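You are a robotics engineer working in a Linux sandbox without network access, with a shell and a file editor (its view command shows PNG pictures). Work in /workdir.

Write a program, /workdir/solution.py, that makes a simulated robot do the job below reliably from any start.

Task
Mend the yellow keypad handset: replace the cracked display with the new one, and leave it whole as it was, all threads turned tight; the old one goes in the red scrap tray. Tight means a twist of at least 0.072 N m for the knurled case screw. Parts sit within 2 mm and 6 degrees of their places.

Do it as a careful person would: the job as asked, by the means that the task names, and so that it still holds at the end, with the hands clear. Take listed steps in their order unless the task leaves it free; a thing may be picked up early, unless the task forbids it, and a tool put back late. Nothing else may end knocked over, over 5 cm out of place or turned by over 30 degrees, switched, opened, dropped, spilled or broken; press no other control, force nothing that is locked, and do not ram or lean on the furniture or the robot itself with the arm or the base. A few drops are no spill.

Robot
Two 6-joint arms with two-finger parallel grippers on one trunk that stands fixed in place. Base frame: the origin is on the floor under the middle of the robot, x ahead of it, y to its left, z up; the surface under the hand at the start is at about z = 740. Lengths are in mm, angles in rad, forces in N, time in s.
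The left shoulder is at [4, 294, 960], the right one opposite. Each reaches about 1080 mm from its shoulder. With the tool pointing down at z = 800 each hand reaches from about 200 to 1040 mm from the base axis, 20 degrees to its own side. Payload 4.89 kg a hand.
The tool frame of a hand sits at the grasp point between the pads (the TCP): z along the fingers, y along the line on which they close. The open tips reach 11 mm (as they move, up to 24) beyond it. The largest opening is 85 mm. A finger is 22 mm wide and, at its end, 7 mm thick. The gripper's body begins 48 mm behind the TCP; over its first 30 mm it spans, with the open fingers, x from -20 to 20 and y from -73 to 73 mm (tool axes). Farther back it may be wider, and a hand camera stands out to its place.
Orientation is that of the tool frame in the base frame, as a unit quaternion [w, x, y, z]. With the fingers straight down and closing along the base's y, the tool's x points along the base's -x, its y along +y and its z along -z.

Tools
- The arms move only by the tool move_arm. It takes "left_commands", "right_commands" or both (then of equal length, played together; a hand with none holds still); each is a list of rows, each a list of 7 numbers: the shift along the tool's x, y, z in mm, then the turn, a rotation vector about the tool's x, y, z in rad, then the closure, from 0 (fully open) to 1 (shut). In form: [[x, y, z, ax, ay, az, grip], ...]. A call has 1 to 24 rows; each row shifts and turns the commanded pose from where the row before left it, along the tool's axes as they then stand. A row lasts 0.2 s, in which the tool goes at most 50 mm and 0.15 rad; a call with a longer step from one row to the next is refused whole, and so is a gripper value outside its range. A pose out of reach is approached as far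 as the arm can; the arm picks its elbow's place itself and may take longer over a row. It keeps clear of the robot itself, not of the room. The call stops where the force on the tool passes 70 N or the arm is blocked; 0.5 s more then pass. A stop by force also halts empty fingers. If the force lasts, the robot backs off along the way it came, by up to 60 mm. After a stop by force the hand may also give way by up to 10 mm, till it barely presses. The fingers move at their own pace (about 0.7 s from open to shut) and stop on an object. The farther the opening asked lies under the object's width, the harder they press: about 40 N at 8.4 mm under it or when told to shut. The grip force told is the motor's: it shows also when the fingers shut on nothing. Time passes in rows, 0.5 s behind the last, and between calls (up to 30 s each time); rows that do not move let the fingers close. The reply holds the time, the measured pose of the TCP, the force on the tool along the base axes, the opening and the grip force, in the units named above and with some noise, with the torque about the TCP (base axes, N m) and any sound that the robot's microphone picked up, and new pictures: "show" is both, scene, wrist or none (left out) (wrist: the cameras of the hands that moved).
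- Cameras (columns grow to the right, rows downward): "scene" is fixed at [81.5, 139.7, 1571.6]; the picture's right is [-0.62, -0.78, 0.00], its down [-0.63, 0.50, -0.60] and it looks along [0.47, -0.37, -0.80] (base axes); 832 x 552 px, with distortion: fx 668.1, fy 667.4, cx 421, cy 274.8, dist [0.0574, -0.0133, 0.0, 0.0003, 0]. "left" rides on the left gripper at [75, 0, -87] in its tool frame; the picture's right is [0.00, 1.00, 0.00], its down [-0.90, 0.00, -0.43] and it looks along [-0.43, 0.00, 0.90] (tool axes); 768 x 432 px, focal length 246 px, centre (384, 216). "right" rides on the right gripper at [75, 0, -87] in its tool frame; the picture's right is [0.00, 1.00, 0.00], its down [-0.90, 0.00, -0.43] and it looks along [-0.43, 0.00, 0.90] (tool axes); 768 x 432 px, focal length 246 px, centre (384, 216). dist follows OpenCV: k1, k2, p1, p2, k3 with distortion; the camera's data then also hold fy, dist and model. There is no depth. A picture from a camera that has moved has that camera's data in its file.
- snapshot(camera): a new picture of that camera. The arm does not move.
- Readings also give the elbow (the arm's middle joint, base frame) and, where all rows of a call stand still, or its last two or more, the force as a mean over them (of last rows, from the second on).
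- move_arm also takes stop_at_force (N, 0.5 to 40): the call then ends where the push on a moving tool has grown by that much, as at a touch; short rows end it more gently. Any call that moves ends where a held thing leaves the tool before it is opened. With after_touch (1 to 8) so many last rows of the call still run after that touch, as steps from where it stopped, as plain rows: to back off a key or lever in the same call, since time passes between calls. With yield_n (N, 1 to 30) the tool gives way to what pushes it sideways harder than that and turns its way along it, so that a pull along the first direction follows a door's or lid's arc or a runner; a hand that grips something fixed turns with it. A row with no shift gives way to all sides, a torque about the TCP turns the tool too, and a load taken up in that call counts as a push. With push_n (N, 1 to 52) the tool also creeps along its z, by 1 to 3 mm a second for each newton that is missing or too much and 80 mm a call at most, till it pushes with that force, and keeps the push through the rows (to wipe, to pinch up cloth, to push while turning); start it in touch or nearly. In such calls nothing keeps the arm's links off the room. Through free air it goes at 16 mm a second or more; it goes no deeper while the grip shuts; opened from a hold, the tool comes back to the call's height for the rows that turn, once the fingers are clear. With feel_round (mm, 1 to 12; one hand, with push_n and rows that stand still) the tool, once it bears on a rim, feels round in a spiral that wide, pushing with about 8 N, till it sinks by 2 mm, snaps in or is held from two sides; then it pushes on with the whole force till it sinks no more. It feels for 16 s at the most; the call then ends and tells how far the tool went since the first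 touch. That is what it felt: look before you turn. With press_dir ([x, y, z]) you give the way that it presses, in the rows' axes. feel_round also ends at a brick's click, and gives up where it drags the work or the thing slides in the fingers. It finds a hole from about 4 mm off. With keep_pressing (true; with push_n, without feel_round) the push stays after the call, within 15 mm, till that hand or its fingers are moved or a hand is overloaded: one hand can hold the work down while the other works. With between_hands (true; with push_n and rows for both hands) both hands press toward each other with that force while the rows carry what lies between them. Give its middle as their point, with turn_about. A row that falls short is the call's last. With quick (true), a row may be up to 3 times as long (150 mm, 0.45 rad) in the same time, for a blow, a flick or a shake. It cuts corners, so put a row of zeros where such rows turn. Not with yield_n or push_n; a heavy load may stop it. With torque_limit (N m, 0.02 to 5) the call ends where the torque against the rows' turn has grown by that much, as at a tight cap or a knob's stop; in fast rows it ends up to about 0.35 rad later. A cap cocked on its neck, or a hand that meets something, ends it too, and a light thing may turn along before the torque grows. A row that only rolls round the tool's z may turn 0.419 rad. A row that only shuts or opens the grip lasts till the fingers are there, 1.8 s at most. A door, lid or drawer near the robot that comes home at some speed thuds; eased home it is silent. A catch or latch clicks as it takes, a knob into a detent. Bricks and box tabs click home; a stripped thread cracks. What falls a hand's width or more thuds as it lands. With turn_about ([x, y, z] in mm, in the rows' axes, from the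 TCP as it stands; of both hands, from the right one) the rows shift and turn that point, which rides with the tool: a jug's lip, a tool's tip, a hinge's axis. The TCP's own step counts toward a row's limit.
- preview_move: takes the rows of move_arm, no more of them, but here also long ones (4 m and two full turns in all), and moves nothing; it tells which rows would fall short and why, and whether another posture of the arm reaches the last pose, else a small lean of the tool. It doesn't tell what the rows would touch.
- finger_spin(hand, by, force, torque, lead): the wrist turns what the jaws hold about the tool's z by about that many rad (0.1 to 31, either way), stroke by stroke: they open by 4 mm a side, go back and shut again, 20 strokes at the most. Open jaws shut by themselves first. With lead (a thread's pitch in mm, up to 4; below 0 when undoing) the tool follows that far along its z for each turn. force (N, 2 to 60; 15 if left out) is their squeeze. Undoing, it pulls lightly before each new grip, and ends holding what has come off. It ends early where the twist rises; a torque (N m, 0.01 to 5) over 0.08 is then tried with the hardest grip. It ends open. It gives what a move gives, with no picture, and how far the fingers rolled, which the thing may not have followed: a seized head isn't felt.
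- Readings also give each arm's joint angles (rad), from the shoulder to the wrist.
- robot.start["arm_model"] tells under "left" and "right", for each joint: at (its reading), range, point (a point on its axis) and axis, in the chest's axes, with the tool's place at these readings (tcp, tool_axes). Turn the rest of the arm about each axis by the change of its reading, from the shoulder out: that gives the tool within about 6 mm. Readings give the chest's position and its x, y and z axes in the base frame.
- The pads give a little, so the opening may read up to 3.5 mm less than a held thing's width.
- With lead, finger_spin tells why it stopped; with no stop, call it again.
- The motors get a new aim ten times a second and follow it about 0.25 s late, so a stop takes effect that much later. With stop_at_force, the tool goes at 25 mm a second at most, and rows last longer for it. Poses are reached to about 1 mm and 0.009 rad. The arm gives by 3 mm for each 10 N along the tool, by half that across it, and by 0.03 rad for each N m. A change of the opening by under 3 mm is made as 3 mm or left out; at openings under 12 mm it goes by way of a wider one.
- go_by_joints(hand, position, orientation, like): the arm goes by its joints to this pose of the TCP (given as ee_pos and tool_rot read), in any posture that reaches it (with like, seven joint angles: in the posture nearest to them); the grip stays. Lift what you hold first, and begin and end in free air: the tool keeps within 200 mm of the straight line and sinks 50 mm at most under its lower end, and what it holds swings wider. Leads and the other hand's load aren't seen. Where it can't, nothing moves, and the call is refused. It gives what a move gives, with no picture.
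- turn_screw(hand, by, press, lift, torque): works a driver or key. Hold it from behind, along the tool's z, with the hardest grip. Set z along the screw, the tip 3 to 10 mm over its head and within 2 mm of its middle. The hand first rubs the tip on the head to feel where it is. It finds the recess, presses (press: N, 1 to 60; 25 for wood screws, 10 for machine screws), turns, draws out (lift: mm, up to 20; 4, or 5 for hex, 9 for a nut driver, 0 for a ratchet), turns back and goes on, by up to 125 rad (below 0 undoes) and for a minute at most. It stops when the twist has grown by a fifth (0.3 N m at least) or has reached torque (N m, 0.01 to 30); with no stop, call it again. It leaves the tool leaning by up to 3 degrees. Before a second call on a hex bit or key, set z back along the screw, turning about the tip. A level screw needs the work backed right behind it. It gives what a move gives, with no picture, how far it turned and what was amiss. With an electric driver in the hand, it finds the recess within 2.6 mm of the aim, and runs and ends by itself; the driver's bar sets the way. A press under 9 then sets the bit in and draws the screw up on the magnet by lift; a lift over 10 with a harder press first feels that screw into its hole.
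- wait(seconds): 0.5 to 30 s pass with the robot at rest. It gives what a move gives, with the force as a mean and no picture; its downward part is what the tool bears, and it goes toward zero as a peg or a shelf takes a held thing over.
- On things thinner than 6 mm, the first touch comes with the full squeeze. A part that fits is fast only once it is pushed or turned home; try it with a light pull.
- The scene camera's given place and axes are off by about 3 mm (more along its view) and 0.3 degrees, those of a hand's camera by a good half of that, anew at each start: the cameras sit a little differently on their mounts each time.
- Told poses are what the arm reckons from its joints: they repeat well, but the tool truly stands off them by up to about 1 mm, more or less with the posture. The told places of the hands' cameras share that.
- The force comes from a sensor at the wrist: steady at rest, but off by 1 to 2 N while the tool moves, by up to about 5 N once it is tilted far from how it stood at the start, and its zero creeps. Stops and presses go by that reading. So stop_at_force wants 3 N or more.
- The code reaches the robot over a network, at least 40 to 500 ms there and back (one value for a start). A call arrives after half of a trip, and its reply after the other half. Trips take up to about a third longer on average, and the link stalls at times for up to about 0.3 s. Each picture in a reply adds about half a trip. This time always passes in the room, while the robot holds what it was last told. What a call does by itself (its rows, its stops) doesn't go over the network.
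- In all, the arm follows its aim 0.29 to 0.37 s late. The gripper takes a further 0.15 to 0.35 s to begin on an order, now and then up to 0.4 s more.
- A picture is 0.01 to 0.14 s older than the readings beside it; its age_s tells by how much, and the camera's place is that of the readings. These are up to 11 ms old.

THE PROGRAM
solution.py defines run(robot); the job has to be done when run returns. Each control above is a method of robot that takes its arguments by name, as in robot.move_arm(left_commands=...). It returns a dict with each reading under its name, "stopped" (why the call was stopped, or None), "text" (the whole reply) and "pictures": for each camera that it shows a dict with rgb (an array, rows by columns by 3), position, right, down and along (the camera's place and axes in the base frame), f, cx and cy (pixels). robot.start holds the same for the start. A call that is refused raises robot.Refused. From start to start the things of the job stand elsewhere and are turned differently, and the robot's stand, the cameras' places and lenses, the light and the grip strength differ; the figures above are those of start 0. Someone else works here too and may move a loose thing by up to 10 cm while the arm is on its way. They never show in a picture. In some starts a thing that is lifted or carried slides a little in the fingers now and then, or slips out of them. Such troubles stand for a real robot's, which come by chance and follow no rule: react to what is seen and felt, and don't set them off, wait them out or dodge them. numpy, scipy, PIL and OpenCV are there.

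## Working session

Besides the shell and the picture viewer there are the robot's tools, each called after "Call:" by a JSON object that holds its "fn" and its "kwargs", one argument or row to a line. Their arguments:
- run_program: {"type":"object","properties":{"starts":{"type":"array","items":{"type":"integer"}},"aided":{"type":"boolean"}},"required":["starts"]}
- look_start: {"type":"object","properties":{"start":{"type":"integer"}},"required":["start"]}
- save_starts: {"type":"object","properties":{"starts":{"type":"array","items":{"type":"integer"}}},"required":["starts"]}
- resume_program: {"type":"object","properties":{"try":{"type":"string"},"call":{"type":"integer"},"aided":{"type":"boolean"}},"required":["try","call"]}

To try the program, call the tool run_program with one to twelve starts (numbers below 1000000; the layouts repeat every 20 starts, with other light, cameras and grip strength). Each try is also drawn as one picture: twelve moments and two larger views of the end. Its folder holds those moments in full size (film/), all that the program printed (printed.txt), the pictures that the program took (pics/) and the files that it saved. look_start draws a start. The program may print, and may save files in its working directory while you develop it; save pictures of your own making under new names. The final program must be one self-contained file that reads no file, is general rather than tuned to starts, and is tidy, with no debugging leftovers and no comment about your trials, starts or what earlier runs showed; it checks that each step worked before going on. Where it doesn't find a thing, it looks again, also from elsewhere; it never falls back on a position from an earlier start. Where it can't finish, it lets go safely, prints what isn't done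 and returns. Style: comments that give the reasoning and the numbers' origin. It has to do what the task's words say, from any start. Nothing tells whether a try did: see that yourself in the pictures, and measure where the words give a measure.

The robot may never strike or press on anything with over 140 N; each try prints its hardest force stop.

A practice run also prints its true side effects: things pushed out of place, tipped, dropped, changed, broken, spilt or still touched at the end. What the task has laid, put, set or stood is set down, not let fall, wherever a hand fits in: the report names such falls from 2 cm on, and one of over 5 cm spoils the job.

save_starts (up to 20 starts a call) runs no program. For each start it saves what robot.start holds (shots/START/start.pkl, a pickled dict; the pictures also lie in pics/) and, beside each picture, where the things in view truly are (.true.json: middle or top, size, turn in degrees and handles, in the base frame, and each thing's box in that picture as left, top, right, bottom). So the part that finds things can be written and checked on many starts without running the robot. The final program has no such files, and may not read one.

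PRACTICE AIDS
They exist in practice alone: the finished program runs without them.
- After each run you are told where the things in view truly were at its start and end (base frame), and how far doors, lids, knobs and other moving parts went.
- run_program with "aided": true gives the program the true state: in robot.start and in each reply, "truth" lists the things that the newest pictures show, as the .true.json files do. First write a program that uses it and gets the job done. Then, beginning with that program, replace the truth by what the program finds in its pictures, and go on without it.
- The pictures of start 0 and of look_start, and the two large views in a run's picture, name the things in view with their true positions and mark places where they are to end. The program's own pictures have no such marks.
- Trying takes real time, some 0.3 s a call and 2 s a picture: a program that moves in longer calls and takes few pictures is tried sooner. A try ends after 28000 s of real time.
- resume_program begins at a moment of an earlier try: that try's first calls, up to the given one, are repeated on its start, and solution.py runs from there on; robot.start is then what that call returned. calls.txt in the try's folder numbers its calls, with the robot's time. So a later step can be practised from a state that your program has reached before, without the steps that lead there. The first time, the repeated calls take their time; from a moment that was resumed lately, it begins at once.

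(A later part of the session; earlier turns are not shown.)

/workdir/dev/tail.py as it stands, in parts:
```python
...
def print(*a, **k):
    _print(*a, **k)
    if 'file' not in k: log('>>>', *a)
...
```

Call:
{"fn": "run_program", "kwargs": {
  "starts": [104,125,52,110,113,116,117,118,121,122,123,127],
  "aided": true
}}

```text
start 104: the program ran to its end; ended at 1479 s after 624 calls; force stops 0; side effects: kp screw0 on the floor; picture: runs/066_start104/film.png
truly, at the start (base frame, mm): new display middle [496.0, -48.0, 754.0], turned -97.0 degrees; display retainer middle [635.0, -210.0, 765.0], turned -90.0 degrees; keypad middle [607.0, -210.0, 771.0], turned -90.0 degrees; yellow front cover middle [635.0, -210.0, 768.0], turned -90.0 degrees; knurled case screw middle [574.0, -210.0, 774.0], turned -90.0 degrees; knurled case screw middle [696.0, -210.0, 774.0], turned -90.0 degrees; cracked display middle [655.0, -210.0, 764.0], turned -90.0 degrees; red scrap tray top [675.0, -390.0, 744.0], turned -90.0 degrees; screw block middle [535.0, -360.0, 746.0], turned -90.0 degrees; spares board middle [603.0, -1.0, 749.0], turned -97.0 degrees; zoom camera middle [570.0, 159.0, 754.0], turned -90.0 degrees; processor shield middle [515.0, 159.0, 754.0], turned -90.0 degrees; module bracket middle [690.0, 159.0, 754.0], turned -90.0 degrees; wide camera middle [570.0, 211.0, 754.0], turned -90.0 degrees; vibration motor middle [515.0, 211.0, 755.0], turned -90.0 degrees; lens ring middle [625.0, 211.0, 754.0], turned -90.0 degrees
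truly, at the end (base frame, mm): new display middle [496.0, -49.0, 754.0], turned -97.0 degrees; display retainer middle [635.0, -210.0, 765.0], turned -90.0 degrees; keypad middle [607.0, -210.0, 771.0], turned -90.0 degrees; earpiece capsule middle [682.0, -210.0, 769.0], turned -89.0 degrees; yellow front cover middle [635.0, -210.0, 768.0], turned -90.0 degrees; knurled case screw middle [-197.0, 2104.0, 7.0], turned -70.0 degrees; knurled case screw middle [574.0, -210.0, 778.0], turned -129.0 degrees; cracked display middle [655.0, -210.0, 764.0], turned -90.0 degrees; red scrap tray top [675.0, -390.0, 744.0], turned -90.0 degrees; handset body middle [635.0, -210.0, 762.0], turned -90.0 degrees; screw block middle [535.0, -360.0, 746.0], turned -90.0 degrees; red scrap tray middle [675.0, -390.0, 751.0], turned -90.0 degrees; spares board middle [603.0, -2.0, 749.0], turned -97.0 degrees; repair leaflet middle [884.0, -159.0, 873.0], turned -87.0 degrees; speaker module middle [515.0, 315.0, 755.0], turned -90.0 degrees; charging port module middle [515.0, 263.0, 755.0], turned -90.0 degrees
lower screw: the fingers met something beside it
trials 19

start 125: the program ran to its end; ended at 791 s after 332 calls; force stops 0; side effects: none; picture: runs/066_start125/film.png
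truly, at the start (base frame, mm): new display middle [484.0, -98.0, 754.0], turned -90.0 degrees; display retainer middle [635.0, -210.0, 765.0], turned -90.0 degrees; keypad middle [607.0, -210.0, 771.0], turned -90.0 degrees; yellow front cover middle [635.0, -210.0, 768.0], turned -90.0 degrees; knurled case screw middle [574.0, -210.0, 774.0], turned -90.0 degrees; knurled case screw middle [696.0, -210.0, 774.0], turned -90.0 degrees; cracked display middle [655.0, -210.0, 764.0], turned -90.0 degrees; red scrap tray top [675.0, -390.0, 744.0], turned -90.0 degrees; screw block middle [535.0, -360.0, 746.0], turned -90.0 degrees; zoom camera middle [570.0, 159.0, 754.0], turned -90.0 degrees; processor shield middle [515.0, 159.0, 754.0], turned -90.0 degrees; spares board middle [584.0, -38.0, 749.0], turned -90.0 degrees; wide camera middle [570.0, 211.0, 754.0], turned -90.0 degrees; vibration motor middle [515.0, 211.0, 755.0], turned -90.0 degrees; module bracket middle [690.0, 159.0, 754.0], turned -90.0 degrees; lens ring middle [625.0, 211.0, 754.0], turned -90.0 degrees
truly, at the end (base frame, mm): new display middle [484.0, -98.0, 754.0], turned -90.0 degrees; display retainer middle [635.0, -210.0, 765.0], turned -90.0 degrees; keypad middle [607.0, -210.0, 771.0], turned -90.0 degrees; earpiece capsule middle [682.0, -210.0, 769.0], turned -90.0 degrees; yellow front cover middle [635.0, -210.0, 768.0], turned -90.0 degrees; knurled case screw middle [561.0, -173.0, 753.0], turned 174.0 degrees; knurled case screw middle [590.0, -168.0, 755.0], turned -142.0 degrees; cracked display middle [655.0, -210.0, 764.0], turned -90.0 degrees; red scrap tray top [675.0, -390.0, 744.0], turned -90.0 degrees; red scrap tray middle [675.0, -390.0, 751.0],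 turned -90.0 degrees; screw block middle [535.0, -360.0, 746.0], turned -90.0 degrees; handset body middle [635.0, -210.0, 762.0], turned -90.0 degrees; repair leaflet middle [877.0, -307.0, 873.0], turned -90.0 degrees; speaker module middle [515.0, 315.0, 755.0], turned -90.0 degrees; charging port module middle [515.0, 263.0, 755.0], turned -90.0 degrees; vibration motor middle [515.0, 211.0, 755.0], turned -90.0 degrees
trials 8

start 52: the program ran to its end; ended at 1845 s after 712 calls; force stops 0; side effects: kp screw1 on the floor; picture: runs/066_start52/film.png
truly, at the start (base frame, mm): new display middle [397.0, -70.0, 754.0], turned -103.0 degrees; display retainer middle [535.0, -210.0, 765.0], turned -90.0 degrees; keypad middle [507.0, -210.0, 771.0], turned -90.0 degrees; yellow front cover middle [535.0, -210.0, 768.0], turned -90.0 degrees; knurled case screw middle [474.0, -210.0, 774.0], turned -90.0 degrees; knurled case screw middle [596.0, -210.0, 774.0], turned -90.0 degrees; cracked display middle [555.0, -210.0, 764.0], turned -90.0 degrees; red scrap tray top [575.0, -390.0, 744.0], turned -90.0 degrees; spares board middle [508.0, -35.0, 749.0], turned -103.0 degrees; screw block middle [435.0, -360.0, 746.0], turned -90.0 degrees; module bracket middle [590.0, 159.0, 754.0], turned -90.0 degrees; zoom camera middle [470.0, 159.0, 754.0], turned -90.0 degrees; lens ring middle [525.0, 211.0, 754.0], turned -90.0 degrees; processor shield middle [415.0, 159.0, 754.0], turned -90.0 degrees; handset body middle [535.0, -210.0, 762.0], turned -90.0 degrees; wide camera middle [470.0, 211.0, 754.0], turned -90.0 degrees
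truly, at the end (base frame, mm): new display middle [398.0, -71.0, 754.0], turned -103.0 degrees; display retainer middle [534.0, -210.0, 765.0], turned -90.0 degrees; keypad middle [506.0, -211.0, 771.0], turned -90.0 degrees; earpiece capsule middle [581.0, -210.0, 769.0], turned -90.0 degrees; yellow front cover middle [535.0, -210.0, 768.0], turned -90.0 degrees; knurled case screw middle [493.0, -578.0, 746.0], turned 166.0 degrees; knurled case screw middle [109.0, -332.0, 7.0], turned -113.0 degrees; cracked display middle [554.0, -210.0, 764.0], turned -90.0 degrees; red scrap tray top [575.0, -390.0, 744.0], turned -90.0 degrees; red scrap tray middle [575.0, -390.0, 751.0], turned -90.0 degrees; screw block middle [435.0, -360.0, 746.0], turned -90.0 degrees; handset body middle [535.0, -210.0, 762.0], turned -90.0 degrees; radio shield middle [470.0, 315.0, 754.0], turned -90.0 degrees; speaker module middle [415.0, 315.0, 755.0], turned -90.0 degrees; sim holder middle [470.0, 263.0, 754.0], turned -90.0 degrees; charging port module middle [415.0, 263.0, 755.0], turned -90.0 degrees
trials 21

start 110: the program ran to its end; ended at 824 s after 346 calls; force stops 1, the hardest at 70 N; side effects: mp wide was pushed out of place; picture: runs/066_start110/film.png
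truly, at the start (base frame, mm): new display middle [500.0, -164.0, 754.0], turned -87.0 degrees; display retainer middle [635.0, -260.0, 765.0], turned -90.0 degrees; keypad middle [607.0, -260.0, 771.0], turned -90.0 degrees; yellow front cover middle [635.0, -260.0, 768.0], turned -90.0 degrees; knurled case screw middle [574.0, -260.0, 774.0], turned -90.0 degrees; knurled case screw middle [696.0, -260.0, 774.0], turned -90.0 degrees; cracked display middle [655.0, -260.0, 764.0], turned -90.0 degrees; red scrap tray top [675.0, -440.0, 744.0], turned -90.0 degrees; spares board middle [597.0, -99.0, 749.0], turned -87.0 degrees; zoom camera middle [570.0, 109.0, 754.0], turned -90.0 degrees; processor shield middle [515.0, 109.0, 754.0], turned -90.0 degrees; screw block middle [535.0, -410.0, 746.0], turned -90.0 degrees; module bracket middle [690.0, 109.0, 754.0], turned -90.0 degrees; wide camera middle [570.0, 161.0, 754.0], turned -90.0 degrees; vibration motor middle [515.0, 161.0, 755.0], turned -90.0 degrees; lens ring middle [625.0, 161.0, 754.0], turned -90.0 degrees
truly, at the end (base frame, mm): new display middle [500.0, -164.0, 754.0], turned -87.0 degrees; display retainer middle [636.0, -260.0, 766.0], turned -90.0 degrees; keypad middle [608.0, -260.0, 771.0], turned -90.0 degrees; yellow front cover middle [636.0, -260.0, 769.0], turned -90.0 degrees; knurled case screw middle [546.0, 480.0, 747.0], turned -146.0 degrees; knurled case screw middle [528.0, -224.0, 745.0], turned 70.0 degrees; cracked display middle [658.0, -260.0, 765.0], turned -90.0 degrees; red scrap tray top [675.0, -440.0, 744.0], turned -90.0 degrees; handset body middle [635.0, -260.0, 762.0], turned -90.0 degrees; screw block middle [535.0, -410.0, 746.0], turned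 -90.0 degrees; spares board middle [597.0, -99.0, 749.0], turned -87.0 degrees; red scrap tray middle [675.0, -440.0, 751.0], turned -90.0 degrees; repair leaflet middle [881.0, -244.0, 873.0], turned -93.0 degrees; speaker module middle [515.0, 265.0, 755.0], turned -90.0 degrees; charging port module middle [515.0, 213.0, 755.0], turned -90.0 degrees; radio shield middle [570.0, 265.0, 754.0], turned -90.0 degrees
lower screw: a pose is out of reach
lower screw: a pose is out of reach
lower screw: a pose is out of reach
lower screw: a pose is out of reach
lower screw: a pose is out of reach
lower screw: a pose is out of reach
lower screw: a pose is out of reach
lower screw: a pose is out of reach
lower screw: a pose is out of reach
trials 11

start 113: the program ran to its end; ended at 1153 s after 541 calls; force stops 0; side effects: none; picture: runs/066_start113/film.png
truly, at the start (base frame, mm): new display middle [485.0, -80.0, 754.0], turned -92.0 degrees; display retainer middle [635.0, -210.0, 765.0], turned -90.0 degrees; keypad middle [607.0, -210.0, 771.0], turned -90.0 degrees; yellow front cover middle [635.0, -210.0, 768.0], turned -90.0 degrees; knurled case screw middle [574.0, -210.0, 774.0], turned -90.0 degrees; knurled case screw middle [696.0, -210.0, 774.0], turned -90.0 degrees; cracked display middle [655.0, -210.0, 764.0], turned -90.0 degrees; red scrap tray top [675.0, -390.0, 744.0], turned -90.0 degrees; screw block middle [535.0, -360.0, 746.0], turned -90.0 degrees; spares board middle [587.0, -23.0, 749.0], turned -92.0 degrees; zoom camera middle [570.0, 159.0, 754.0], turned -90.0 degrees; processor shield middle [515.0, 159.0, 754.0], turned -90.0 degrees; red scrap tray middle [675.0, -390.0, 751.0], turned -90.0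 degrees; handset body middle [635.0, -210.0, 762.0], turned -90.0 degrees; module bracket middle [690.0, 159.0, 754.0], turned -90.0 degrees; wide camera middle [570.0, 211.0, 754.0], turned -90.0 degrees
truly, at the end (base frame, mm): 
lower screw: stopped in row 18 (right hand): the held thing left the tool; the commanded pose is now the measured one
upper screw: stopped in row 9 (right hand): the held thing left the tool; the commanded pose is now the measured one
trials 14

start 116: the program ran to its end; ended at 1077 s after 494 calls; force stops 0; side effects: kp screw0 on the floor; picture: runs/066_start116/film.png
truly, at the start (base frame, mm): new display middle [428.0, -109.0, 754.0], turned -82.0 degrees; display retainer middle [535.0, -210.0, 765.0], turned -90.0 degrees; keypad middle [507.0, -210.0, 771.0], turned -90.0 degrees; yellow front cover middle [535.0, -210.0, 768.0], turned -90.0 degrees; knurled case screw middle [474.0, -210.0, 774.0], turned -90.0 degrees; knurled case screw middle [596.0, -210.0, 774.0], turned -90.0 degrees; cracked display middle [555.0, -210.0, 764.0], turned -90.0 degrees; red scrap tray top [575.0, -390.0, 744.0], turned -90.0 degrees; screw block middle [435.0, -360.0, 746.0], turned -90.0 degrees; red scrap tray middle [575.0, -390.0, 751.0], turned -90.0 degrees; module bracket middle [590.0, 159.0, 754.0], turned -90.0 degrees; spares board middle [518.0, -35.0, 749.0], turned -82.0 degrees; zoom camera middle [470.0, 159.0, 754.0], turned -90.0 degrees; handset body middle [535.0, -210.0, 762.0], turned -90.0 degrees; lens ring middle [525.0, 211.0, 754.0], turned -90.0 degrees; processor shield middle [415.0, 159.0, 754.0], turned -90.0 degrees
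truly, at the end (base frame, mm): new display middle [428.0, -109.0, 754.0], turned -82.0 degrees; display retainer middle [535.0, -210.0, 765.0], turned -90.0 degrees; keypad middle [507.0, -210.0, 771.0], turned -90.0 degrees; earpiece capsule middle [582.0, -210.0, 769.0], turned -90.0 degrees; yellow front cover middle [535.0, -210.0, 768.0], turned -90.0 degrees; knurled case screw middle [-946.0, -190.0, 7.0], turned -163.0 degrees; knurled case screw middle [474.0, -210.0, 778.0], turned -126.0 degrees; cracked display middle [555.0, -210.0, 764.0], turned -90.0 degrees; red scrap tray top [575.0, -390.0, 744.0], turned -90.0 degrees; handset body middle [535.0, -210.0, 762.0], turned -90.0 degrees; screw block middle [435.0, -360.0, 746.0], turned -91.0 degrees; spares board middle [518.0, -35.0, 749.0], turned -82.0 degrees; red scrap tray middle [575.0, -390.0, 751.0], turned -90.0 degrees; radio shield middle [470.0, 315.0, 754.0], turned -90.0 degrees; repair leaflet middle [789.0, -210.0, 873.0], turned -90.0 degrees; speaker module middle [415.0, 315.0, 755.0], turned -90.0 degrees
trials 15

start 117: the program ran to its end; ended at 255 s after 89 calls; force stops 0; side effects: kp screw0 on the floor; picture: runs/066_start117/film.png
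truly, at the start (base frame, mm): new display middle [514.0, -107.0, 754.0], turned -78.0 degrees; display retainer middle [635.0, -210.0, 765.0], turned -90.0 degrees; keypad middle [607.0, -210.0, 771.0], turned -90.0 degrees; yellow front cover middle [635.0, -210.0, 768.0], turned -90.0 degrees; knurled case screw middle [574.0, -210.0, 774.0], turned -90.0 degrees; knurled case screw middle [696.0, -210.0, 774.0], turned -90.0 degrees; cracked display middle [655.0, -210.0, 764.0], turned -90.0 degrees; red scrap tray top [675.0, -390.0, 744.0], turned -90.0 degrees; zoom camera middle [570.0, 159.0, 754.0], turned -90.0 degrees; spares board middle [599.0, -28.0, 749.0], turned -78.0 degrees; processor shield middle [515.0, 159.0, 754.0], turned -90.0 degrees; wide camera middle [570.0, 211.0, 754.0], turned -90.0 degrees; vibration motor middle [515.0, 211.0, 755.0], turned -90.0 degrees; module bracket middle [690.0, 159.0, 754.0], turned -90.0 degrees; lens ring middle [625.0, 211.0, 754.0], turned -90.0 degrees; screw block middle [535.0, -360.0, 746.0], turned -90.0 degrees
truly, at the end (base frame, mm): new display middle [514.0, -107.0, 754.0], turned -78.0 degrees; display retainer middle [635.0, -210.0, 765.0], turned -90.0 degrees; keypad middle [607.0, -210.0, 771.0], turned -90.0 degrees; earpiece capsule middle [681.0, -210.0, 769.0], turned -90.0 degrees; yellow front cover middle [635.0, -210.0, 768.0], turned -90.0 degrees; knurled case screw middle [329.0, 189.0, 7.0], turned 72.0 degrees; knurled case screw middle [523.0, -254.0, 747.0], turned 140.0 degrees; cracked display middle [655.0, -210.0, 764.0], turned -90.0 degrees; red scrap tray top [675.0, -390.0, 744.0], turned -90.0 degrees; handset body middle [635.0, -210.0, 762.0], turned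 -90.0 degrees; screw block middle [535.0, -360.0, 746.0], turned -90.0 degrees; spares board middle [599.0, -28.0, 749.0], turned -78.0 degrees; red scrap tray middle [675.0, -390.0, 751.0], turned -90.0 degrees; repair leaflet middle [881.0, -259.0, 873.0], turned -90.0 degrees; speaker module middle [515.0, 315.0, 755.0], turned -90.0 degrees; charging port module middle [515.0, 263.0, 755.0], turned -90.0 degrees
trials 2

start 118: the program ran to its end; ended at 515 s after 189 calls; force stops 0; side effects: kp screw0 on the floor; picture: runs/066_start118/film.png
truly, at the start (base frame, mm): new display middle [525.0, -96.0, 754.0], turned -81.0 degrees; display retainer middle [635.0, -210.0, 765.0], turned -90.0 degrees; keypad middle [607.0, -210.0, 771.0], turned -90.0 degrees; yellow front cover middle [635.0, -210.0, 768.0], turned -90.0 degrees; knurled case screw middle [574.0, -210.0, 774.0], turned -90.0 degrees; knurled case screw middle [696.0, -210.0, 774.0], turned -90.0 degrees; cracked display middle [655.0, -210.0, 764.0], turned -90.0 degrees; red scrap tray top [675.0, -390.0, 744.0], turned -90.0 degrees; module bracket middle [690.0, 159.0, 754.0], turned -90.0 degrees; spares board middle [614.0, -21.0, 749.0], turned -81.0 degrees; zoom camera middle [570.0, 159.0, 754.0], turned -90.0 degrees; lens ring middle [625.0, 211.0, 754.0], turned -90.0 degrees; processor shield middle [515.0, 159.0, 754.0], turned -90.0 degrees; wide camera middle [570.0, 211.0, 754.0], turned -90.0 degrees; camera bezel middle [690.0, 237.0, 754.0], turned -90.0 degrees; module parts board middle [610.0, 237.0, 748.0], turned -90.0 degrees
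truly, at the end (base frame, mm): new display middle [525.0, -96.0, 754.0], turned -81.0 degrees; display retainer middle [635.0, -210.0, 765.0], turned -90.0 degrees; keypad middle [607.0, -210.0, 771.0], turned -90.0 degrees; earpiece capsule middle [680.0, -210.0, 770.0], turned -90.0 degrees; yellow front cover middle [635.0, -209.0, 769.0], turned -88.0 degrees; knurled case screw middle [264.0, -241.0, 7.0], turned 109.0 degrees; knurled case screw middle [574.0, -210.0, 778.0], turned -129.0 degrees; cracked display middle [655.0, -210.0, 764.0], turned -90.0 degrees; red scrap tray top [675.0, -390.0, 744.0], turned -90.0 degrees; handset body middle [635.0, -210.0, 762.0], turned -90.0 degrees; screw block middle [535.0, -361.0, 746.0], turned -90.0 degrees; spares board middle [614.0, -21.0, 749.0], turned -81.0 degrees; red scrap tray middle [675.0, -390.0, 751.0], turned -90.0 degrees; repair leaflet middle [892.0, -241.0, 873.0], turned -89.0 degrees; speaker module middle [515.0, 315.0, 755.0], turned -90.0 degrees; charging port module middle [515.0, 263.0, 755.0], turned -90.0 degrees
trials 8

start 121: the program ran to its end; ended at 1308 s after 580 calls; force stops 0; side effects: kp screw0 on the floor; picture: runs/066_start121/film.png
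truly, at the start (base frame, mm): new display middle [600.0, -132.0, 754.0], turned -94.0 degrees; display retainer middle [735.0, -260.0, 765.0], turned -90.0 degrees; keypad middle [707.0, -260.0, 771.0], turned -90.0 degrees; yellow front cover middle [735.0, -260.0, 768.0], turned -90.0 degrees; knurled case screw middle [674.0, -260.0, 774.0], turned -90.0 degrees; knurled case screw middle [796.0, -260.0, 774.0], turned -90.0 degrees; cracked display middle [755.0, -260.0, 764.0], turned -90.0 degrees; red scrap tray top [775.0, -440.0, 744.0], turned -90.0 degrees; zoom camera middle [670.0, 109.0, 754.0], turned -90.0 degrees; processor shield middle [615.0, 109.0, 754.0], turned -90.0 degrees; wide camera middle [670.0, 161.0, 754.0], turned -90.0 degrees; vibration motor middle [615.0, 161.0, 755.0], turned -90.0 degrees; spares board middle [704.0, -79.0, 749.0], turned -94.0 degrees; lens ring middle [725.0, 161.0, 754.0], turned -90.0 degrees; module bracket middle [790.0, 109.0, 754.0], turned -90.0 degrees; module parts board middle [710.0, 187.0, 748.0], turned -90.0 degrees
truly, at the end (base frame, mm): new display middle [600.0, -132.0, 754.0], turned -94.0 degrees; display retainer middle [735.0, -260.0, 765.0], turned -90.0 degrees; keypad middle [707.0, -261.0, 771.0], turned -90.0 degrees; earpiece capsule middle [781.0, -265.0, 770.0], turned -90.0 degrees; yellow front cover middle [735.0, -260.0, 768.0], turned -90.0 degrees; knurled case screw middle [-168.0, 1459.0, 7.0], turned -126.0 degrees; knurled case screw middle [685.0, -442.0, 747.0], turned 168.0 degrees; cracked display middle [755.0, -260.0, 764.0], turned -90.0 degrees; red scrap tray top [775.0, -440.0, 744.0], turned -90.0 degrees; handset body middle [735.0, -260.0, 762.0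], turned -90.0 degrees; screw block middle [636.0, -410.0, 746.0], turned -89.0 degrees; spares board middle [704.0, -79.0, 749.0], turned -94.0 degrees; red scrap tray middle [775.0, -440.0, 751.0], turned -90.0 degrees; repair leaflet middle [972.0, -263.0, 873.0], turned -91.0 degrees; speaker module middle [615.0, 265.0, 755.0], turned -90.0 degrees; charging port module middle [615.0, 213.0, 755.0], turned -90.0 degrees
trials 21

start 122: the program ran to its end; ended at 547 s after 184 calls; force stops 0; side effects: none; picture: runs/066_start122/film.png
truly, at the start (base frame, mm): new display middle [560.0, -123.0, 754.0], turned -88.0 degrees; display retainer middle [685.0, -260.0, 765.0], turned -90.0 degrees; keypad middle [657.0, -260.0, 771.0], turned -90.0 degrees; yellow front cover middle [685.0, -260.0, 768.0], turned -90.0 degrees; knurled case screw middle [624.0, -260.0, 774.0], turned -90.0 degrees; knurled case screw middle [746.0, -260.0, 774.0], turned -90.0 degrees; cracked display middle [705.0, -260.0, 764.0], turned -90.0 degrees; red scrap tray top [725.0, -440.0, 744.0], turned -90.0 degrees; processor shield middle [565.0, 109.0, 754.0], turned -90.0 degrees; zoom camera middle [620.0, 109.0, 754.0], turned -90.0 degrees; vibration motor middle [565.0, 161.0, 755.0], turned -90.0 degrees; screw block middle [585.0, -410.0, 746.0], turned -90.0 degrees; wide camera middle [620.0, 161.0, 754.0], turned -90.0 degrees; lens ring middle [675.0, 161.0, 754.0], turned -90.0 degrees; spares board middle [658.0, -59.0, 749.0], turned -88.0 degrees; charging port module middle [565.0, 213.0, 755.0], turned -90.0 degrees
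truly, at the end (base frame, mm): new display middle [560.0, -123.0, 754.0], turned -88.0 degrees; display retainer middle [685.0, -261.0, 765.0], turned -90.0 degrees; keypad middle [657.0, -261.0, 771.0], turned -90.0 degrees; earpiece capsule middle [732.0, -260.0, 769.0], turned -90.0 degrees; yellow front cover middle [685.0, -261.0, 768.0], turned -90.0 degrees; knurled case screw middle [624.0, -261.0, 778.0], turned 119.0 degrees; knurled case screw middle [586.0, -390.0, 753.0], turned -33.0 degrees; cracked display middle [705.0, -260.0, 764.0], turned -90.0 degrees; red scrap tray top [725.0, -440.0, 744.0], turned -90.0 degrees; handset body middle [685.0, -260.0, 762.0], turned -90.0 degrees; screw block middle [585.0, -410.0, 746.0], turned -90.0 degrees; red scrap tray middle [725.0, -440.0, 751.0], turned -90.0 degrees; spares board middle [658.0, -59.0, 749.0], turned -88.0 degrees; repair leaflet middle [939.0, -292.0, 873.0], turned -87.0 degrees; speaker module middle [565.0, 265.0, 755.0], turned -90.0 degrees; charging port module middle [565.0, 213.0, 755.0], turned -90.0 degrees
trials 7

start 123: the program ran to its end; ended at 1383 s after 600 calls; force stops 0; side effects: kp screw0 on the floor; picture: runs/066_start123/film.png
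truly, at the start (base frame, mm): new display middle [506.0, -93.0, 754.0], turned -80.0 degrees; display retainer middle [635.0, -210.0, 765.0], turned -90.0 degrees; keypad middle [607.0, -210.0, 771.0], turned -90.0 degrees; yellow front cover middle [635.0, -210.0, 768.0], turned -90.0 degrees; knurled case screw middle [574.0, -210.0, 774.0], turned -90.0 degrees; knurled case screw middle [696.0, -210.0, 774.0], turned -90.0 degrees; cracked display middle [655.0, -210.0, 764.0], turned -90.0 degrees; red scrap tray top [675.0, -390.0, 744.0], turned -90.0 degrees; screw block middle [535.0, -360.0, 746.0], turned -90.0 degrees; spares board middle [593.0, -16.0, 749.0], turned -80.0 degrees; zoom camera middle [570.0, 159.0, 754.0], turned -90.0 degrees; processor shield middle [515.0, 159.0, 754.0], turned -90.0 degrees; module bracket middle [690.0, 159.0, 754.0], turned -90.0 degrees; wide camera middle [570.0, 211.0, 754.0], turned -90.0 degrees; vibration motor middle [515.0, 211.0, 755.0], turned -90.0 degrees; lens ring middle [625.0, 211.0, 754.0], turned -90.0 degrees
truly, at the end (base frame, mm): new display middle [506.0, -93.0, 754.0], turned -80.0 degrees; display retainer middle [635.0, -210.0, 765.0], turned -90.0 degrees; keypad middle [607.0, -210.0, 771.0], turned -90.0 degrees; earpiece capsule middle [682.0, -210.0, 769.0], turned -90.0 degrees; yellow front cover middle [636.0, -210.0, 768.0], turned -90.0 degrees; knurled case screw middle [869.0, -521.0, 11.0], turned -53.0 degrees; knurled case screw middle [583.0, -134.0, 747.0], turned -38.0 degrees; cracked display middle [655.0, -210.0, 764.0], turned -90.0 degrees; red scrap tray top [675.0, -390.0, 744.0], turned -90.0 degrees; handset body middle [635.0, -210.0, 762.0], turned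 -90.0 degrees; screw block middle [535.0, -360.0, 746.0], turned -89.0 degrees; spares board middle [593.0, -16.0, 749.0], turned -80.0 degrees; red scrap tray middle [675.0, -390.0, 751.0], turned -90.0 degrees; repair leaflet middle [888.0, -171.0, 873.0], turned -93.0 degrees; speaker module middle [515.0, 315.0, 755.0], turned -90.0 degrees; charging port module middle [515.0, 263.0, 755.0], turned -90.0 degrees
trials 23

start 127: the program ran to its end; ended at 2911 s after 1260 calls; force stops 0; side effects: none; picture: runs/066_start127/film.png
truly, at the start (base frame, mm): new display middle [613.0, -115.0, 754.0], turned -85.0 degrees; display retainer middle [735.0, -260.0, 765.0], turned -90.0 degrees; keypad middle [707.0, -260.0, 771.0], turned -90.0 degrees; yellow front cover middle [735.0, -260.0, 768.0], turned -90.0 degrees; knurled case screw middle [674.0, -260.0, 774.0], turned -90.0 degrees; knurled case screw middle [796.0, -260.0, 774.0], turned -90.0 degrees; cracked display middle [755.0, -260.0, 764.0], turned -90.0 degrees; red scrap tray top [775.0, -440.0, 744.0], turned -90.0 degrees; processor shield middle [615.0, 109.0, 754.0], turned -90.0 degrees; zoom camera middle [670.0, 109.0, 754.0], turned -90.0 degrees; vibration motor middle [615.0, 161.0, 755.0], turned -90.0 degrees; wide camera middle [670.0, 161.0, 754.0], turned -90.0 degrees; screw block middle [635.0, -410.0, 746.0], turned -90.0 degrees; charging port module middle [615.0, 213.0, 755.0], turned -90.0 degrees; spares board middle [708.0, -47.0, 749.0], turned -85.0 degrees; lens ring middle [725.0, 161.0, 754.0], turned -90.0 degrees
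truly, at the end (base frame, mm): new display middle [617.0, -115.0, 754.0], turned -86.0 degrees; display retainer middle [735.0, -261.0, 765.0], turned -90.0 degrees; keypad middle [707.0, -261.0, 771.0], turned -90.0 degrees; yellow front cover middle [735.0, -260.0, 768.0], turned -90.0 degrees; knurled case screw middle [783.0, -518.0, 747.0], turned 86.0 degrees; knurled case screw middle [634.0, -390.0, 753.0], turned -9.0 degrees; cracked display middle [754.0, -261.0, 764.0], turned -90.0 degrees; red scrap tray top [775.0, -440.0, 744.0], turned -90.0 degrees; screw block middle [635.0, -410.0, 746.0], turned -89.0 degrees; red scrap tray middle [775.0, -440.0, 751.0], turned -90.0 degrees; handset body middle [735.0, -260.0, 762.0], turned -90.0 degrees; speaker module middle [615.0, 265.0, 755.0], turned -90.0 degrees; repair leaflet middle [982.0, -279.0, 873.0], turned -92.0 degrees; charging port module middle [615.0, 213.0, 755.0], turned -90.0 degrees; spares board middle [712.0, -46.0, 749.0], turned -85.0 degrees; vibration motor middle [615.0, 161.0, 755.0], turned -90.0 degrees
lower screw: the fingers met something beside it
trials 33
```

```bash
cd /workdir; cp final_060.py solution.py; cat > dev/an_many.py <<'EOF'
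import json,glob,sys,numpy as np
import matplotlib; matplotlib.use('Agg')
EOF
python -c "import matplotlib" 2>&1; cat > dev/an_many.py <<'EOF'
import json,glob,sys,numpy as np
R=[]
for pat in sys.argv[1:]:
  for f in sorted(glob.glob(f'/workdir/runs/{pat}/trials.txt')):
    rs=[json.loads(l) for l in open(f)]
    tr=[r for r in rs if 'tip' in r]
    for r in tr: r['run']=f.split('/')[-2]; r['d']=np.array(r['tip'])-np.array(r['hole']); r['r']=np.hypot(*r['d'][:2])
    R+=tr
    print(f.split('/')[-2],len(tr),sum(not r['ok'] for r in tr),[list(r.values())[0][:30] for r in rs if 'tip' not in r and list(r.values())[0]!='missed'])
print(len(R))
bins=[0,0.5,0.8,1.1,1.4,1.7,9]
def tab(name,sel):
    print('%-14s'%name,' '.join('%2d/%-3d'%(sum(not r['ok'] for r in sel if a<=r['r']<b),sum(1 for r in sel if a<=r['r']<b)) for a,b in zip(bins,bins[1:])))
print(' '*14,bins)
tab('all',R)
for k in ('h','soft','tips'):
    for v in sorted({r[k] for r in R}): tab(f'{k}={v}',[r for r in R if r[k]==v])
for r in sorted(R,key=lambda r:r['r']):
    if not r['ok']: print(r['run'][4:],'h',r['h'],'s',r['soft'],'t',r['tips'],'d',r['d'].round(2),'held',r['held'],'F',r['F'],r['true'])
EOF
python dev/an_many.py '066_*'
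```

```text
Traceback (most recent call last):
  File "<string>", line 1, in <module>
    import matplotlib
ModuleNotFoundError: No module named 'matplotlib'
066_start104 19 7 []
066_start110 11 5 ['the lower screw cannot be pick', 'stopped in row 1 (right hand):']
066_start113 14 5 ['the fingers cannot get at the ', 'stopped in row 14 (right hand)', 'stopped in row 13 (right hand)', 'slid']
066_start116 15 6 []
066_start117 2 2 []
066_start118 8 3 []
066_start121 21 9 []
066_start122 7 1 ['stuck [-3.88, -1.48, -1.21, -1']
066_start123 23 8 ['the fingers cannot get at the ']
066_start125 8 4 ['the fingers cannot get at the ', 'the upper screw is not to be f']
066_start127 33 14 ['the lower screw is not to be f']
066_start52 21 6 ['the lower screw is not to be f', 'stopped in row 14 (right hand)', 'the upper screw is not to be f']
182
               [0, 0.5, 0.8, 1.1, 1.4, 1.7, 9]
all             0/14   4/21  14/37  20/46  18/39  14/25 
h=1.0           0/7    1/8    5/12   3/9    4/11   5/7  
h=3.0           0/3    1/5    5/10   7/16   9/18   5/12 
h=5.0           0/4    2/8    4/15  10/21   5/10   4/6  
soft=0          0/4    4/12   8/19   7/17   6/16   6/15 
soft=1          0/10   0/9    6/18  13/29  12/23   8/10 
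tips=1.4        0/11   2/15  12/31  15/34  14/31   9/16 
tips=3.5        0/3    2/6    2/6    5/12   4/8    5/9  
start121 h 3.0 s 0 t 3.5 d [ 0.53 -0.22  3.6 ] held [-0.59, -0.19, -27.34] F [-0.46, -0.32, 0.51] [[[562.0, 239.0, 747.0], 180]]
start123 h 1.0 s 0 t 3.5 d [-0.36 -0.61  0.8 ] held [-0.26, -0.01, -27.34] F [-0.21, -0.27, 1.12] [[[586.0, -154.0, 747.0], 90]]
start121 h 5.0 s 0 t 1.4 d [0.69 0.16 5.19] held [0.21, -0.22, -26.05] F [-0.61, -0.14, 0.62] [[[586.0, -180.0, 747.0], 90]]
start52 h 5.0 s 0 t 1.4 d [0.71 0.03 5.4 ] held [-0.32, 0.08, -24.94] F [-1.09, 0.61, 0.87] [[[474.0, -197.0, 780.0], 90]]
start122 h 5.0 s 0 t 1.4 d [-0.38  0.75  5.39] held [0.12, 0.13, -25.95] F [0.61, -0.18, 0.12] [[[627.0, -260.0, 777.0], 32]]
start127 h 5.0 s 0 t 1.4 d [-0.82 -0.28  4.9 ] held [-0.14, -0.12, -25.04] F [-0.17, 1.18, -0.32] [[[646.0, 67.0, 747.0], 90]]
start118 h 5.0 s 0 t 1.4 d [-0.25  0.83  5.09] held [0.08, -0.05, -25.85] F [0.02, -0.7, 0.52] [[[264.0, -241.0, 7.0], 180]]
start104 h 1.0 s 1 t 1.4 d [-0.88  0.02  1.3 ] held [-0.84, 0.11, -24.94] F [0.3, 0.17, 0.3] [[[638.0, -31.0, 752.0], 180]]
start123 h 3.0 s 1 t 1.4 d [-0.5  -0.86  2.8 ] held [0.24, -0.02, -26.04] F [-0.58, -0.35, 1.72] [[[576.0, -210.0, 778.0], 45], [[583.0, -134.0, 747.0], 90]]
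start116 h 1.0 s 1 t 1.4 d [ 0.59 -0.83  0.7 ] held [-0.35, -0.33, -25.04] F [0.11, -0.06, 0.63] [[[474.0, -205.0, 780.0], 90]]
start110 h 3.0 s 0 t 3.5 d [-0.29 -0.99  2.7 ] held [-0.39, 0.14, -27.04] F [-0.48, 0.13, -0.05] [[[499.0, -406.0, 747.0], 180]]
start116 h 1.0 s 1 t 1.4 d [ 1.03 -0.12  1.2 ] held [0.13, 0.13, -25.44] F [-0.14, 0.2, 0.24] [[[-946.0, -190.0, 7.0], 90]]
start104 h 5.0 s 0 t 1.4 d [-0.28  1.    5.49] held [0.03, -0.24, -26.15] F [0.19, -0.28, 0.08] [[[470.0, -247.0, 747.0], 180]]
start127 h 1.0 s 0 t 1.4 d [-1.04 -0.16  0.7 ] held [-0.01, -0.06, -25.44] F [0.18, 0.65, -0.14] [[[679.0, -259.0, 780.0], 91]]
start118 h 1.0 s 1 t 1.4 d [ 1.02 -0.33  1.4 ] held [0.08, -0.12, -25.14] F [0.67, -0.19, 0.56] [[[578.0, -203.0, 780.0], 90]]
start125 h 3.0 s 1 t 1.4 d [0.88 0.63 2.8 ] held [-0.19, -0.26, -24.84] F [0.77, -0.12, -0.14] [[[576.0, -210.0, 778.0], 41]]
start127 h 3.0 s 0 t 1.4 d [ 0.86 -0.66  3.  ] held [-0.28, -0.15, -25.14] F [1.18, 0.61, -0.59] [[[675.0, -259.0, 778.0], 26]]
start110 h 3.0 s 0 t 3.5 d [0.85 0.69 3.2 ] held [1.25, -0.05, -27.64] F [0.3, 0.55, 0.56] [[[519.0, -209.0, 747.0], 90]]
start113 h 3.0 s 1 t 1.4 d [ 1.08 -0.3   3.  ] held [-0.49, -0.01, -25.54] F [-0.94, 0.83, 1.16] [[[575.0, -208.0, 778.0], 39]]
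start52 h 3.0 s 0 t 1.4 d [-0.16  1.12  3.19] held [0.06, 0.13, -25.75] F [-0.76, 0.54, 0.32] [[[476.0, -205.0, 780.0], 180]]
start113 h 5.0 s 1 t 1.4 d [-0.91  0.68  4.89] held [0.13, -0.06, -25.95] F [-1.28, 0.85, 0.84] []
start125 h 1.0 s 0 t 1.4 d [-0.79 -0.82  1.3 ] held [-0.43, -0.2, -24.84] F [0.18, 0.0, -0.02] [[[561.0, -173.0, 753.0], 48]]
start117 h 5.0 s 1 t 1.4 d [-1.02 -0.52  4.79] held [0.0, 0.14, -25.75] F [0.25, -0.29, 0.05] [[[329.0, 189.0, 7.0], 90], [[523.0, -254.0, 747.0], 180]]
start104 h 5.0 s 1 t 1.4 d [-1.17  0.03  4.89] held [0.03, -0.03, -25.55] F [0.59, -0.19, 0.17] [[[-197.0, 2104.0, 7.0], 90]]
start127 h 3.0 s 0 t 1.4 d [-1.19 -0.03  2.9 ] held [0.02, -0.18, -25.84] F [1.01, 1.13, -0.63] [[[677.0, -261.0, 779.0], 37]]
start117 h 5.0 s 0 t 1.4 d [-1.16  0.28  4.79] held [0.14, 0.09, -25.65] F [0.42, -0.14, 0.08] [[[236.0, -128.0, 13.0], 39]]
start52 h 5.0 s 1 t 3.5 d [-1.14 -0.43  5.6 ] held [-0.97, 0.28, -27.44] F [-0.87, 0.32, -0.22] [[[473.0, -209.0, 777.0], 32]]
start121 h 3.0 s 1 t 1.4 d [-1.23  0.05  3.2 ] held [-0.85, -0.25, -25.44] F [0.0, 0.14, 0.5] [[[711.0, -196.0, 747.0], 180]]
start116 h 5.0 s 0 t 3.5 d [ 0.6  -1.09  5.7 ] held [-1.22, 0.45, -27.64] F [-0.01, 0.08, 0.24] [[[496.0, -151.0, 747.0], 180]]
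start127 h 1.0 s 1 t 1.4 d [-0.16 -1.24  1.3 ] held [-0.18, -0.18, -24.94] F [0.51, 0.78, 0.65] [[[674.0, -252.0, 780.0], 90]]
start104 h 1.0 s 1 t 1.4 d [ 0.06 -1.25  0.7 ] held [-0.01, -0.28, -24.84] F [-0.08, -0.26, 0.41] [[[573.0, -203.0, 779.0], 48]]
start127 h 5.0 s 1 t 3.5 d [-1.05 -0.71  5.1 ] held [-0.2, -0.16, -27.54] F [1.61, 0.89, -0.67] [[[685.0, -6.0, 752.0], 90]]
start127 h 3.0 s 0 t 1.4 d [0.81 0.98 2.6 ] held [-0.71, -0.11, -25.04] F [0.63, 1.15, -0.17] [[[750.0, -315.0, 747.0], 90]]
start121 h 3.0 s 1 t 1.4 d [-1.27  0.08  3.1 ] held [-0.47, -0.09, -25.14] F [-0.5, -0.05, 0.75] [[[674.0, -259.0, 779.0], 49]]
start127 h 5.0 s 1 t 3.5 d [1.37 0.01 4.9 ] held [-0.27, -0.13, -27.44] F [1.77, 0.78, -0.74] [[[672.0, -260.0, 779.0], 40]]
start113 h 5.0 s 1 t 1.4 d [-1.38 -0.1   4.9 ] held [-0.36, -0.17, -25.24] F [-0.03, 0.49, 0.16] [[[576.0, -210.0, 777.0], 32]]
start121 h 5.0 s 1 t 3.5 d [-1.3   0.48  5.  ] held [-0.12, -0.19, -27.34] F [-0.06, 0.04, 0.45] [[[685.0, -258.0, 779.0], 41]]
start125 h 3.0 s 0 t 1.4 d [ 0.7  -1.21  3.4 ] held [0.01, 0.31, -25.34] F [0.86, 0.07, -0.48] [[[590.0, -168.0, 755.0], 180]]
start113 h 1.0 s 1 t 1.4 d [1.23 0.73 1.29] held [0.12, 0.09, -25.95] F [0.49, 0.66, 0.02] [[[572.0, -213.0, 779.0], 48]]
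start123 h 3.0 s 0 t 1.4 d [ 1.01 -1.03  3.09] held [0.43, -0.05, -25.95] F [-0.84, 0.09, 2.38] [[[457.0, -187.0, 747.0], 90], [[583.0, -134.0, 747.0], 90]]
start123 h 3.0 s 1 t 3.5 d [ 1.22 -0.81  2.5 ] held [-0.58, -0.04, -27.34] F [0.0, 0.21, 1.29] [[[531.0, 10.0, 752.0], 180]]
start127 h 1.0 s 1 t 1.4 d [-0.06 -1.47  0.59] held [-0.12, 0.28, -25.85] F [0.85, 1.06, 0.34] [[[674.0, -251.0, 779.0], 48]]
start116 h 5.0 s 0 t 1.4 d [-1.17 -0.93  4.7 ] held [0.07, 0.21, -25.04] F [0.09, 0.1, 0.53] [[[433.0, -163.0, 747.0], 90]]
start121 h 1.0 s 0 t 1.4 d [-1.42 -0.51  0.8 ] held [-0.62, 0.25, -24.94] F [-0.19, -0.07, 0.83] [[[38.0, 513.0, 69.0], 145]]
start104 h 3.0 s 1 t 1.4 d [-1.   -1.14  3.  ] held [0.09, -0.27, -25.34] F [0.07, 0.25, 0.6] [[[574.0, -209.0, 779.0], 48]]
start118 h 3.0 s 1 t 3.5 d [-0.52 -1.44  2.7 ] held [-0.82, -0.3, -27.24] F [-0.1, 0.13, 0.42] [[[288.0, -253.0, 40.0], 89]]
start127 h 3.0 s 1 t 1.4 d [-1.38  0.7   2.7 ] held [0.02, 0.34, -25.65] F [0.01, 0.79, -0.11] [[[660.0, -393.0, 747.0], 90]]
start110 h 5.0 s 0 t 1.4 d [-1.52  0.29  4.99] held [-0.01, -0.24, -25.95] F [0.32, 0.37, 0.35] [[[546.0, 480.0, 747.0], 180]]
start121 h 3.0 s 1 t 1.4 d [1.5  0.45 3.09] held [0.43, -0.11, -26.45] F [-0.31, 0.1, 1.54] [[[-168.0, 1459.0, 7.0], 90], [[685.0, -442.0, 747.0], 180]]
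start127 h 5.0 s 1 t 1.4 d [-1.55  0.26  5.3 ] held [-0.7, -0.07, -25.14] F [0.77, 0.58, -0.44] [[[783.0, -512.0, 747.0], 90]]
start121 h 5.0 s 1 t 3.5 d [ 1.04 -1.25  5.4 ] held [-0.05, -0.3, -27.64] F [-0.4, -0.15, 0.52] [[[671.0, -260.0, 778.0], 34]]
start52 h 3.0 s 1 t 3.5 d [-1.61  0.25  2.5 ] held [-0.07, 0.2, -27.04] F [-1.62, 0.21, -0.28] [[[375.0, -111.0, 747.0], 90]]
start123 h 1.0 s 1 t 1.4 d [ 0.48 -1.57  0.7 ] held [-0.28, -0.11, -25.24] F [0.04, -0.1, 1.14] [[[575.0, -208.0, 778.0], 34]]
start113 h 5.0 s 0 t 1.4 d [-0.41 -1.61  5.19] held [-0.07, 0.0, -26.05] F [0.1, 0.76, 0.47] [[[553.0, -221.0, 755.0], 90]]
start116 h 3.0 s 0 t 1.4 d [ 1.61 -0.48  3.49] held [-0.12, 0.15, -26.35] F [-0.29, -0.31, 0.22] [[[-465.0, -153.0, 51.0], 102]]
start127 h 3.0 s 1 t 1.4 d [-0.2  -1.67  2.89] held [-0.26, -0.15, -25.45] F [1.64, 0.75, -0.75] [[[675.0, -258.0, 779.0], 39]]
start110 h 5.0 s 1 t 1.4 d [-0.47  1.64  4.89] held [0.4, -0.18, -25.55] F [0.04, -0.03, -0.09] [[[573.0, -262.0, 777.0], 30]]
start52 h 1.0 s 1 t 3.5 d [1.08 1.33 1.2 ] held [0.52, 0.24, -27.74] F [-1.52, 0.38, 0.13] [[[493.0, -578.0, 746.0], 73]]
start127 h 5.0 s 1 t 1.4 d [1.46 0.9  5.  ] held [-0.28, -0.11, -24.74] F [0.86, 1.45, -0.28] [[[672.0, -262.0, 778.0], 34]]
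start116 h 1.0 s 0 t 1.4 d [-0.07  1.76  1.1 ] held [-0.03, 0.07, -26.14] F [-0.13, -0.06, 0.12] [[[474.0, -213.0, 778.0], 34]]
start125 h 5.0 s 0 t 1.4 d [-1.58 -0.82  5.09] held [-0.06, -0.16, -25.45] F [0.8, -0.03, -0.17] [[[576.0, -210.0, 777.0], 32]]
start104 h 3.0 s 1 t 3.5 d [-1.5   1.01  2.9 ] held [-0.27, -0.27, -27.04] F [0.54, -0.35, 0.51] [[[502.0, 155.0, 7.0], 90]]
start127 h 1.0 s 0 t 1.4 d [ 0.27 -1.79  1.39] held [-0.09, -0.0, -25.95] F [1.19, 0.59, 0.11] [[[627.0, -200.0, 747.0], 180]]
start52 h 3.0 s 0 t 1.4 d [-0.74  1.69  3.  ] held [-0.01, -0.03, -25.04] F [-0.88, 0.79, -0.14] [[[420.0, -193.0, 745.0], 48]]
start123 h 1.0 s 1 t 3.5 d [-1.83  0.3   1.1 ] held [-0.01, 0.15, -27.64] F [-0.12, 0.22, 2.39] [[[805.0, -573.0, 18.0], 100], [[583.0, -134.0, 747.0], 90]]
start123 h 3.0 s 0 t 3.5 d [-1.96  0.18  2.8 ] held [-0.34, -0.33, -27.44] F [-0.97, -0.2, 1.76] [[[576.0, -210.0, 778.0], 45], [[583.0, -134.0, 747.0], 90]]
start121 h 5.0 s 1 t 1.4 d [-1.97  0.42  4.79] held [0.33, -0.01, -25.95] F [0.02, -0.62, 0.44] [[[676.0, -259.0, 778.0], 40]]
start110 h 1.0 s 1 t 1.4 d [-1.37  1.5   0.89] held [0.13, -0.25, -25.95] F [-0.21, 0.57, 0.35] [[[572.0, -259.0, 780.0], 0]]
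start104 h 3.0 s 0 t 1.4 d [-1.22 -1.8   3.3 ] held [-0.02, 0.1, -26.14] F [0.25, -0.54, 0.11] [[[579.0, -207.0, 780.0], 90]]
start123 h 3.0 s 1 t 3.5 d [-0.27 -2.16  2.9 ] held [0.02, 0.07, -27.14] F [-0.44, -0.07, 1.63] [[[620.0, -129.0, 747.0], 90], [[583.0, -134.0, 747.0], 90]]
```

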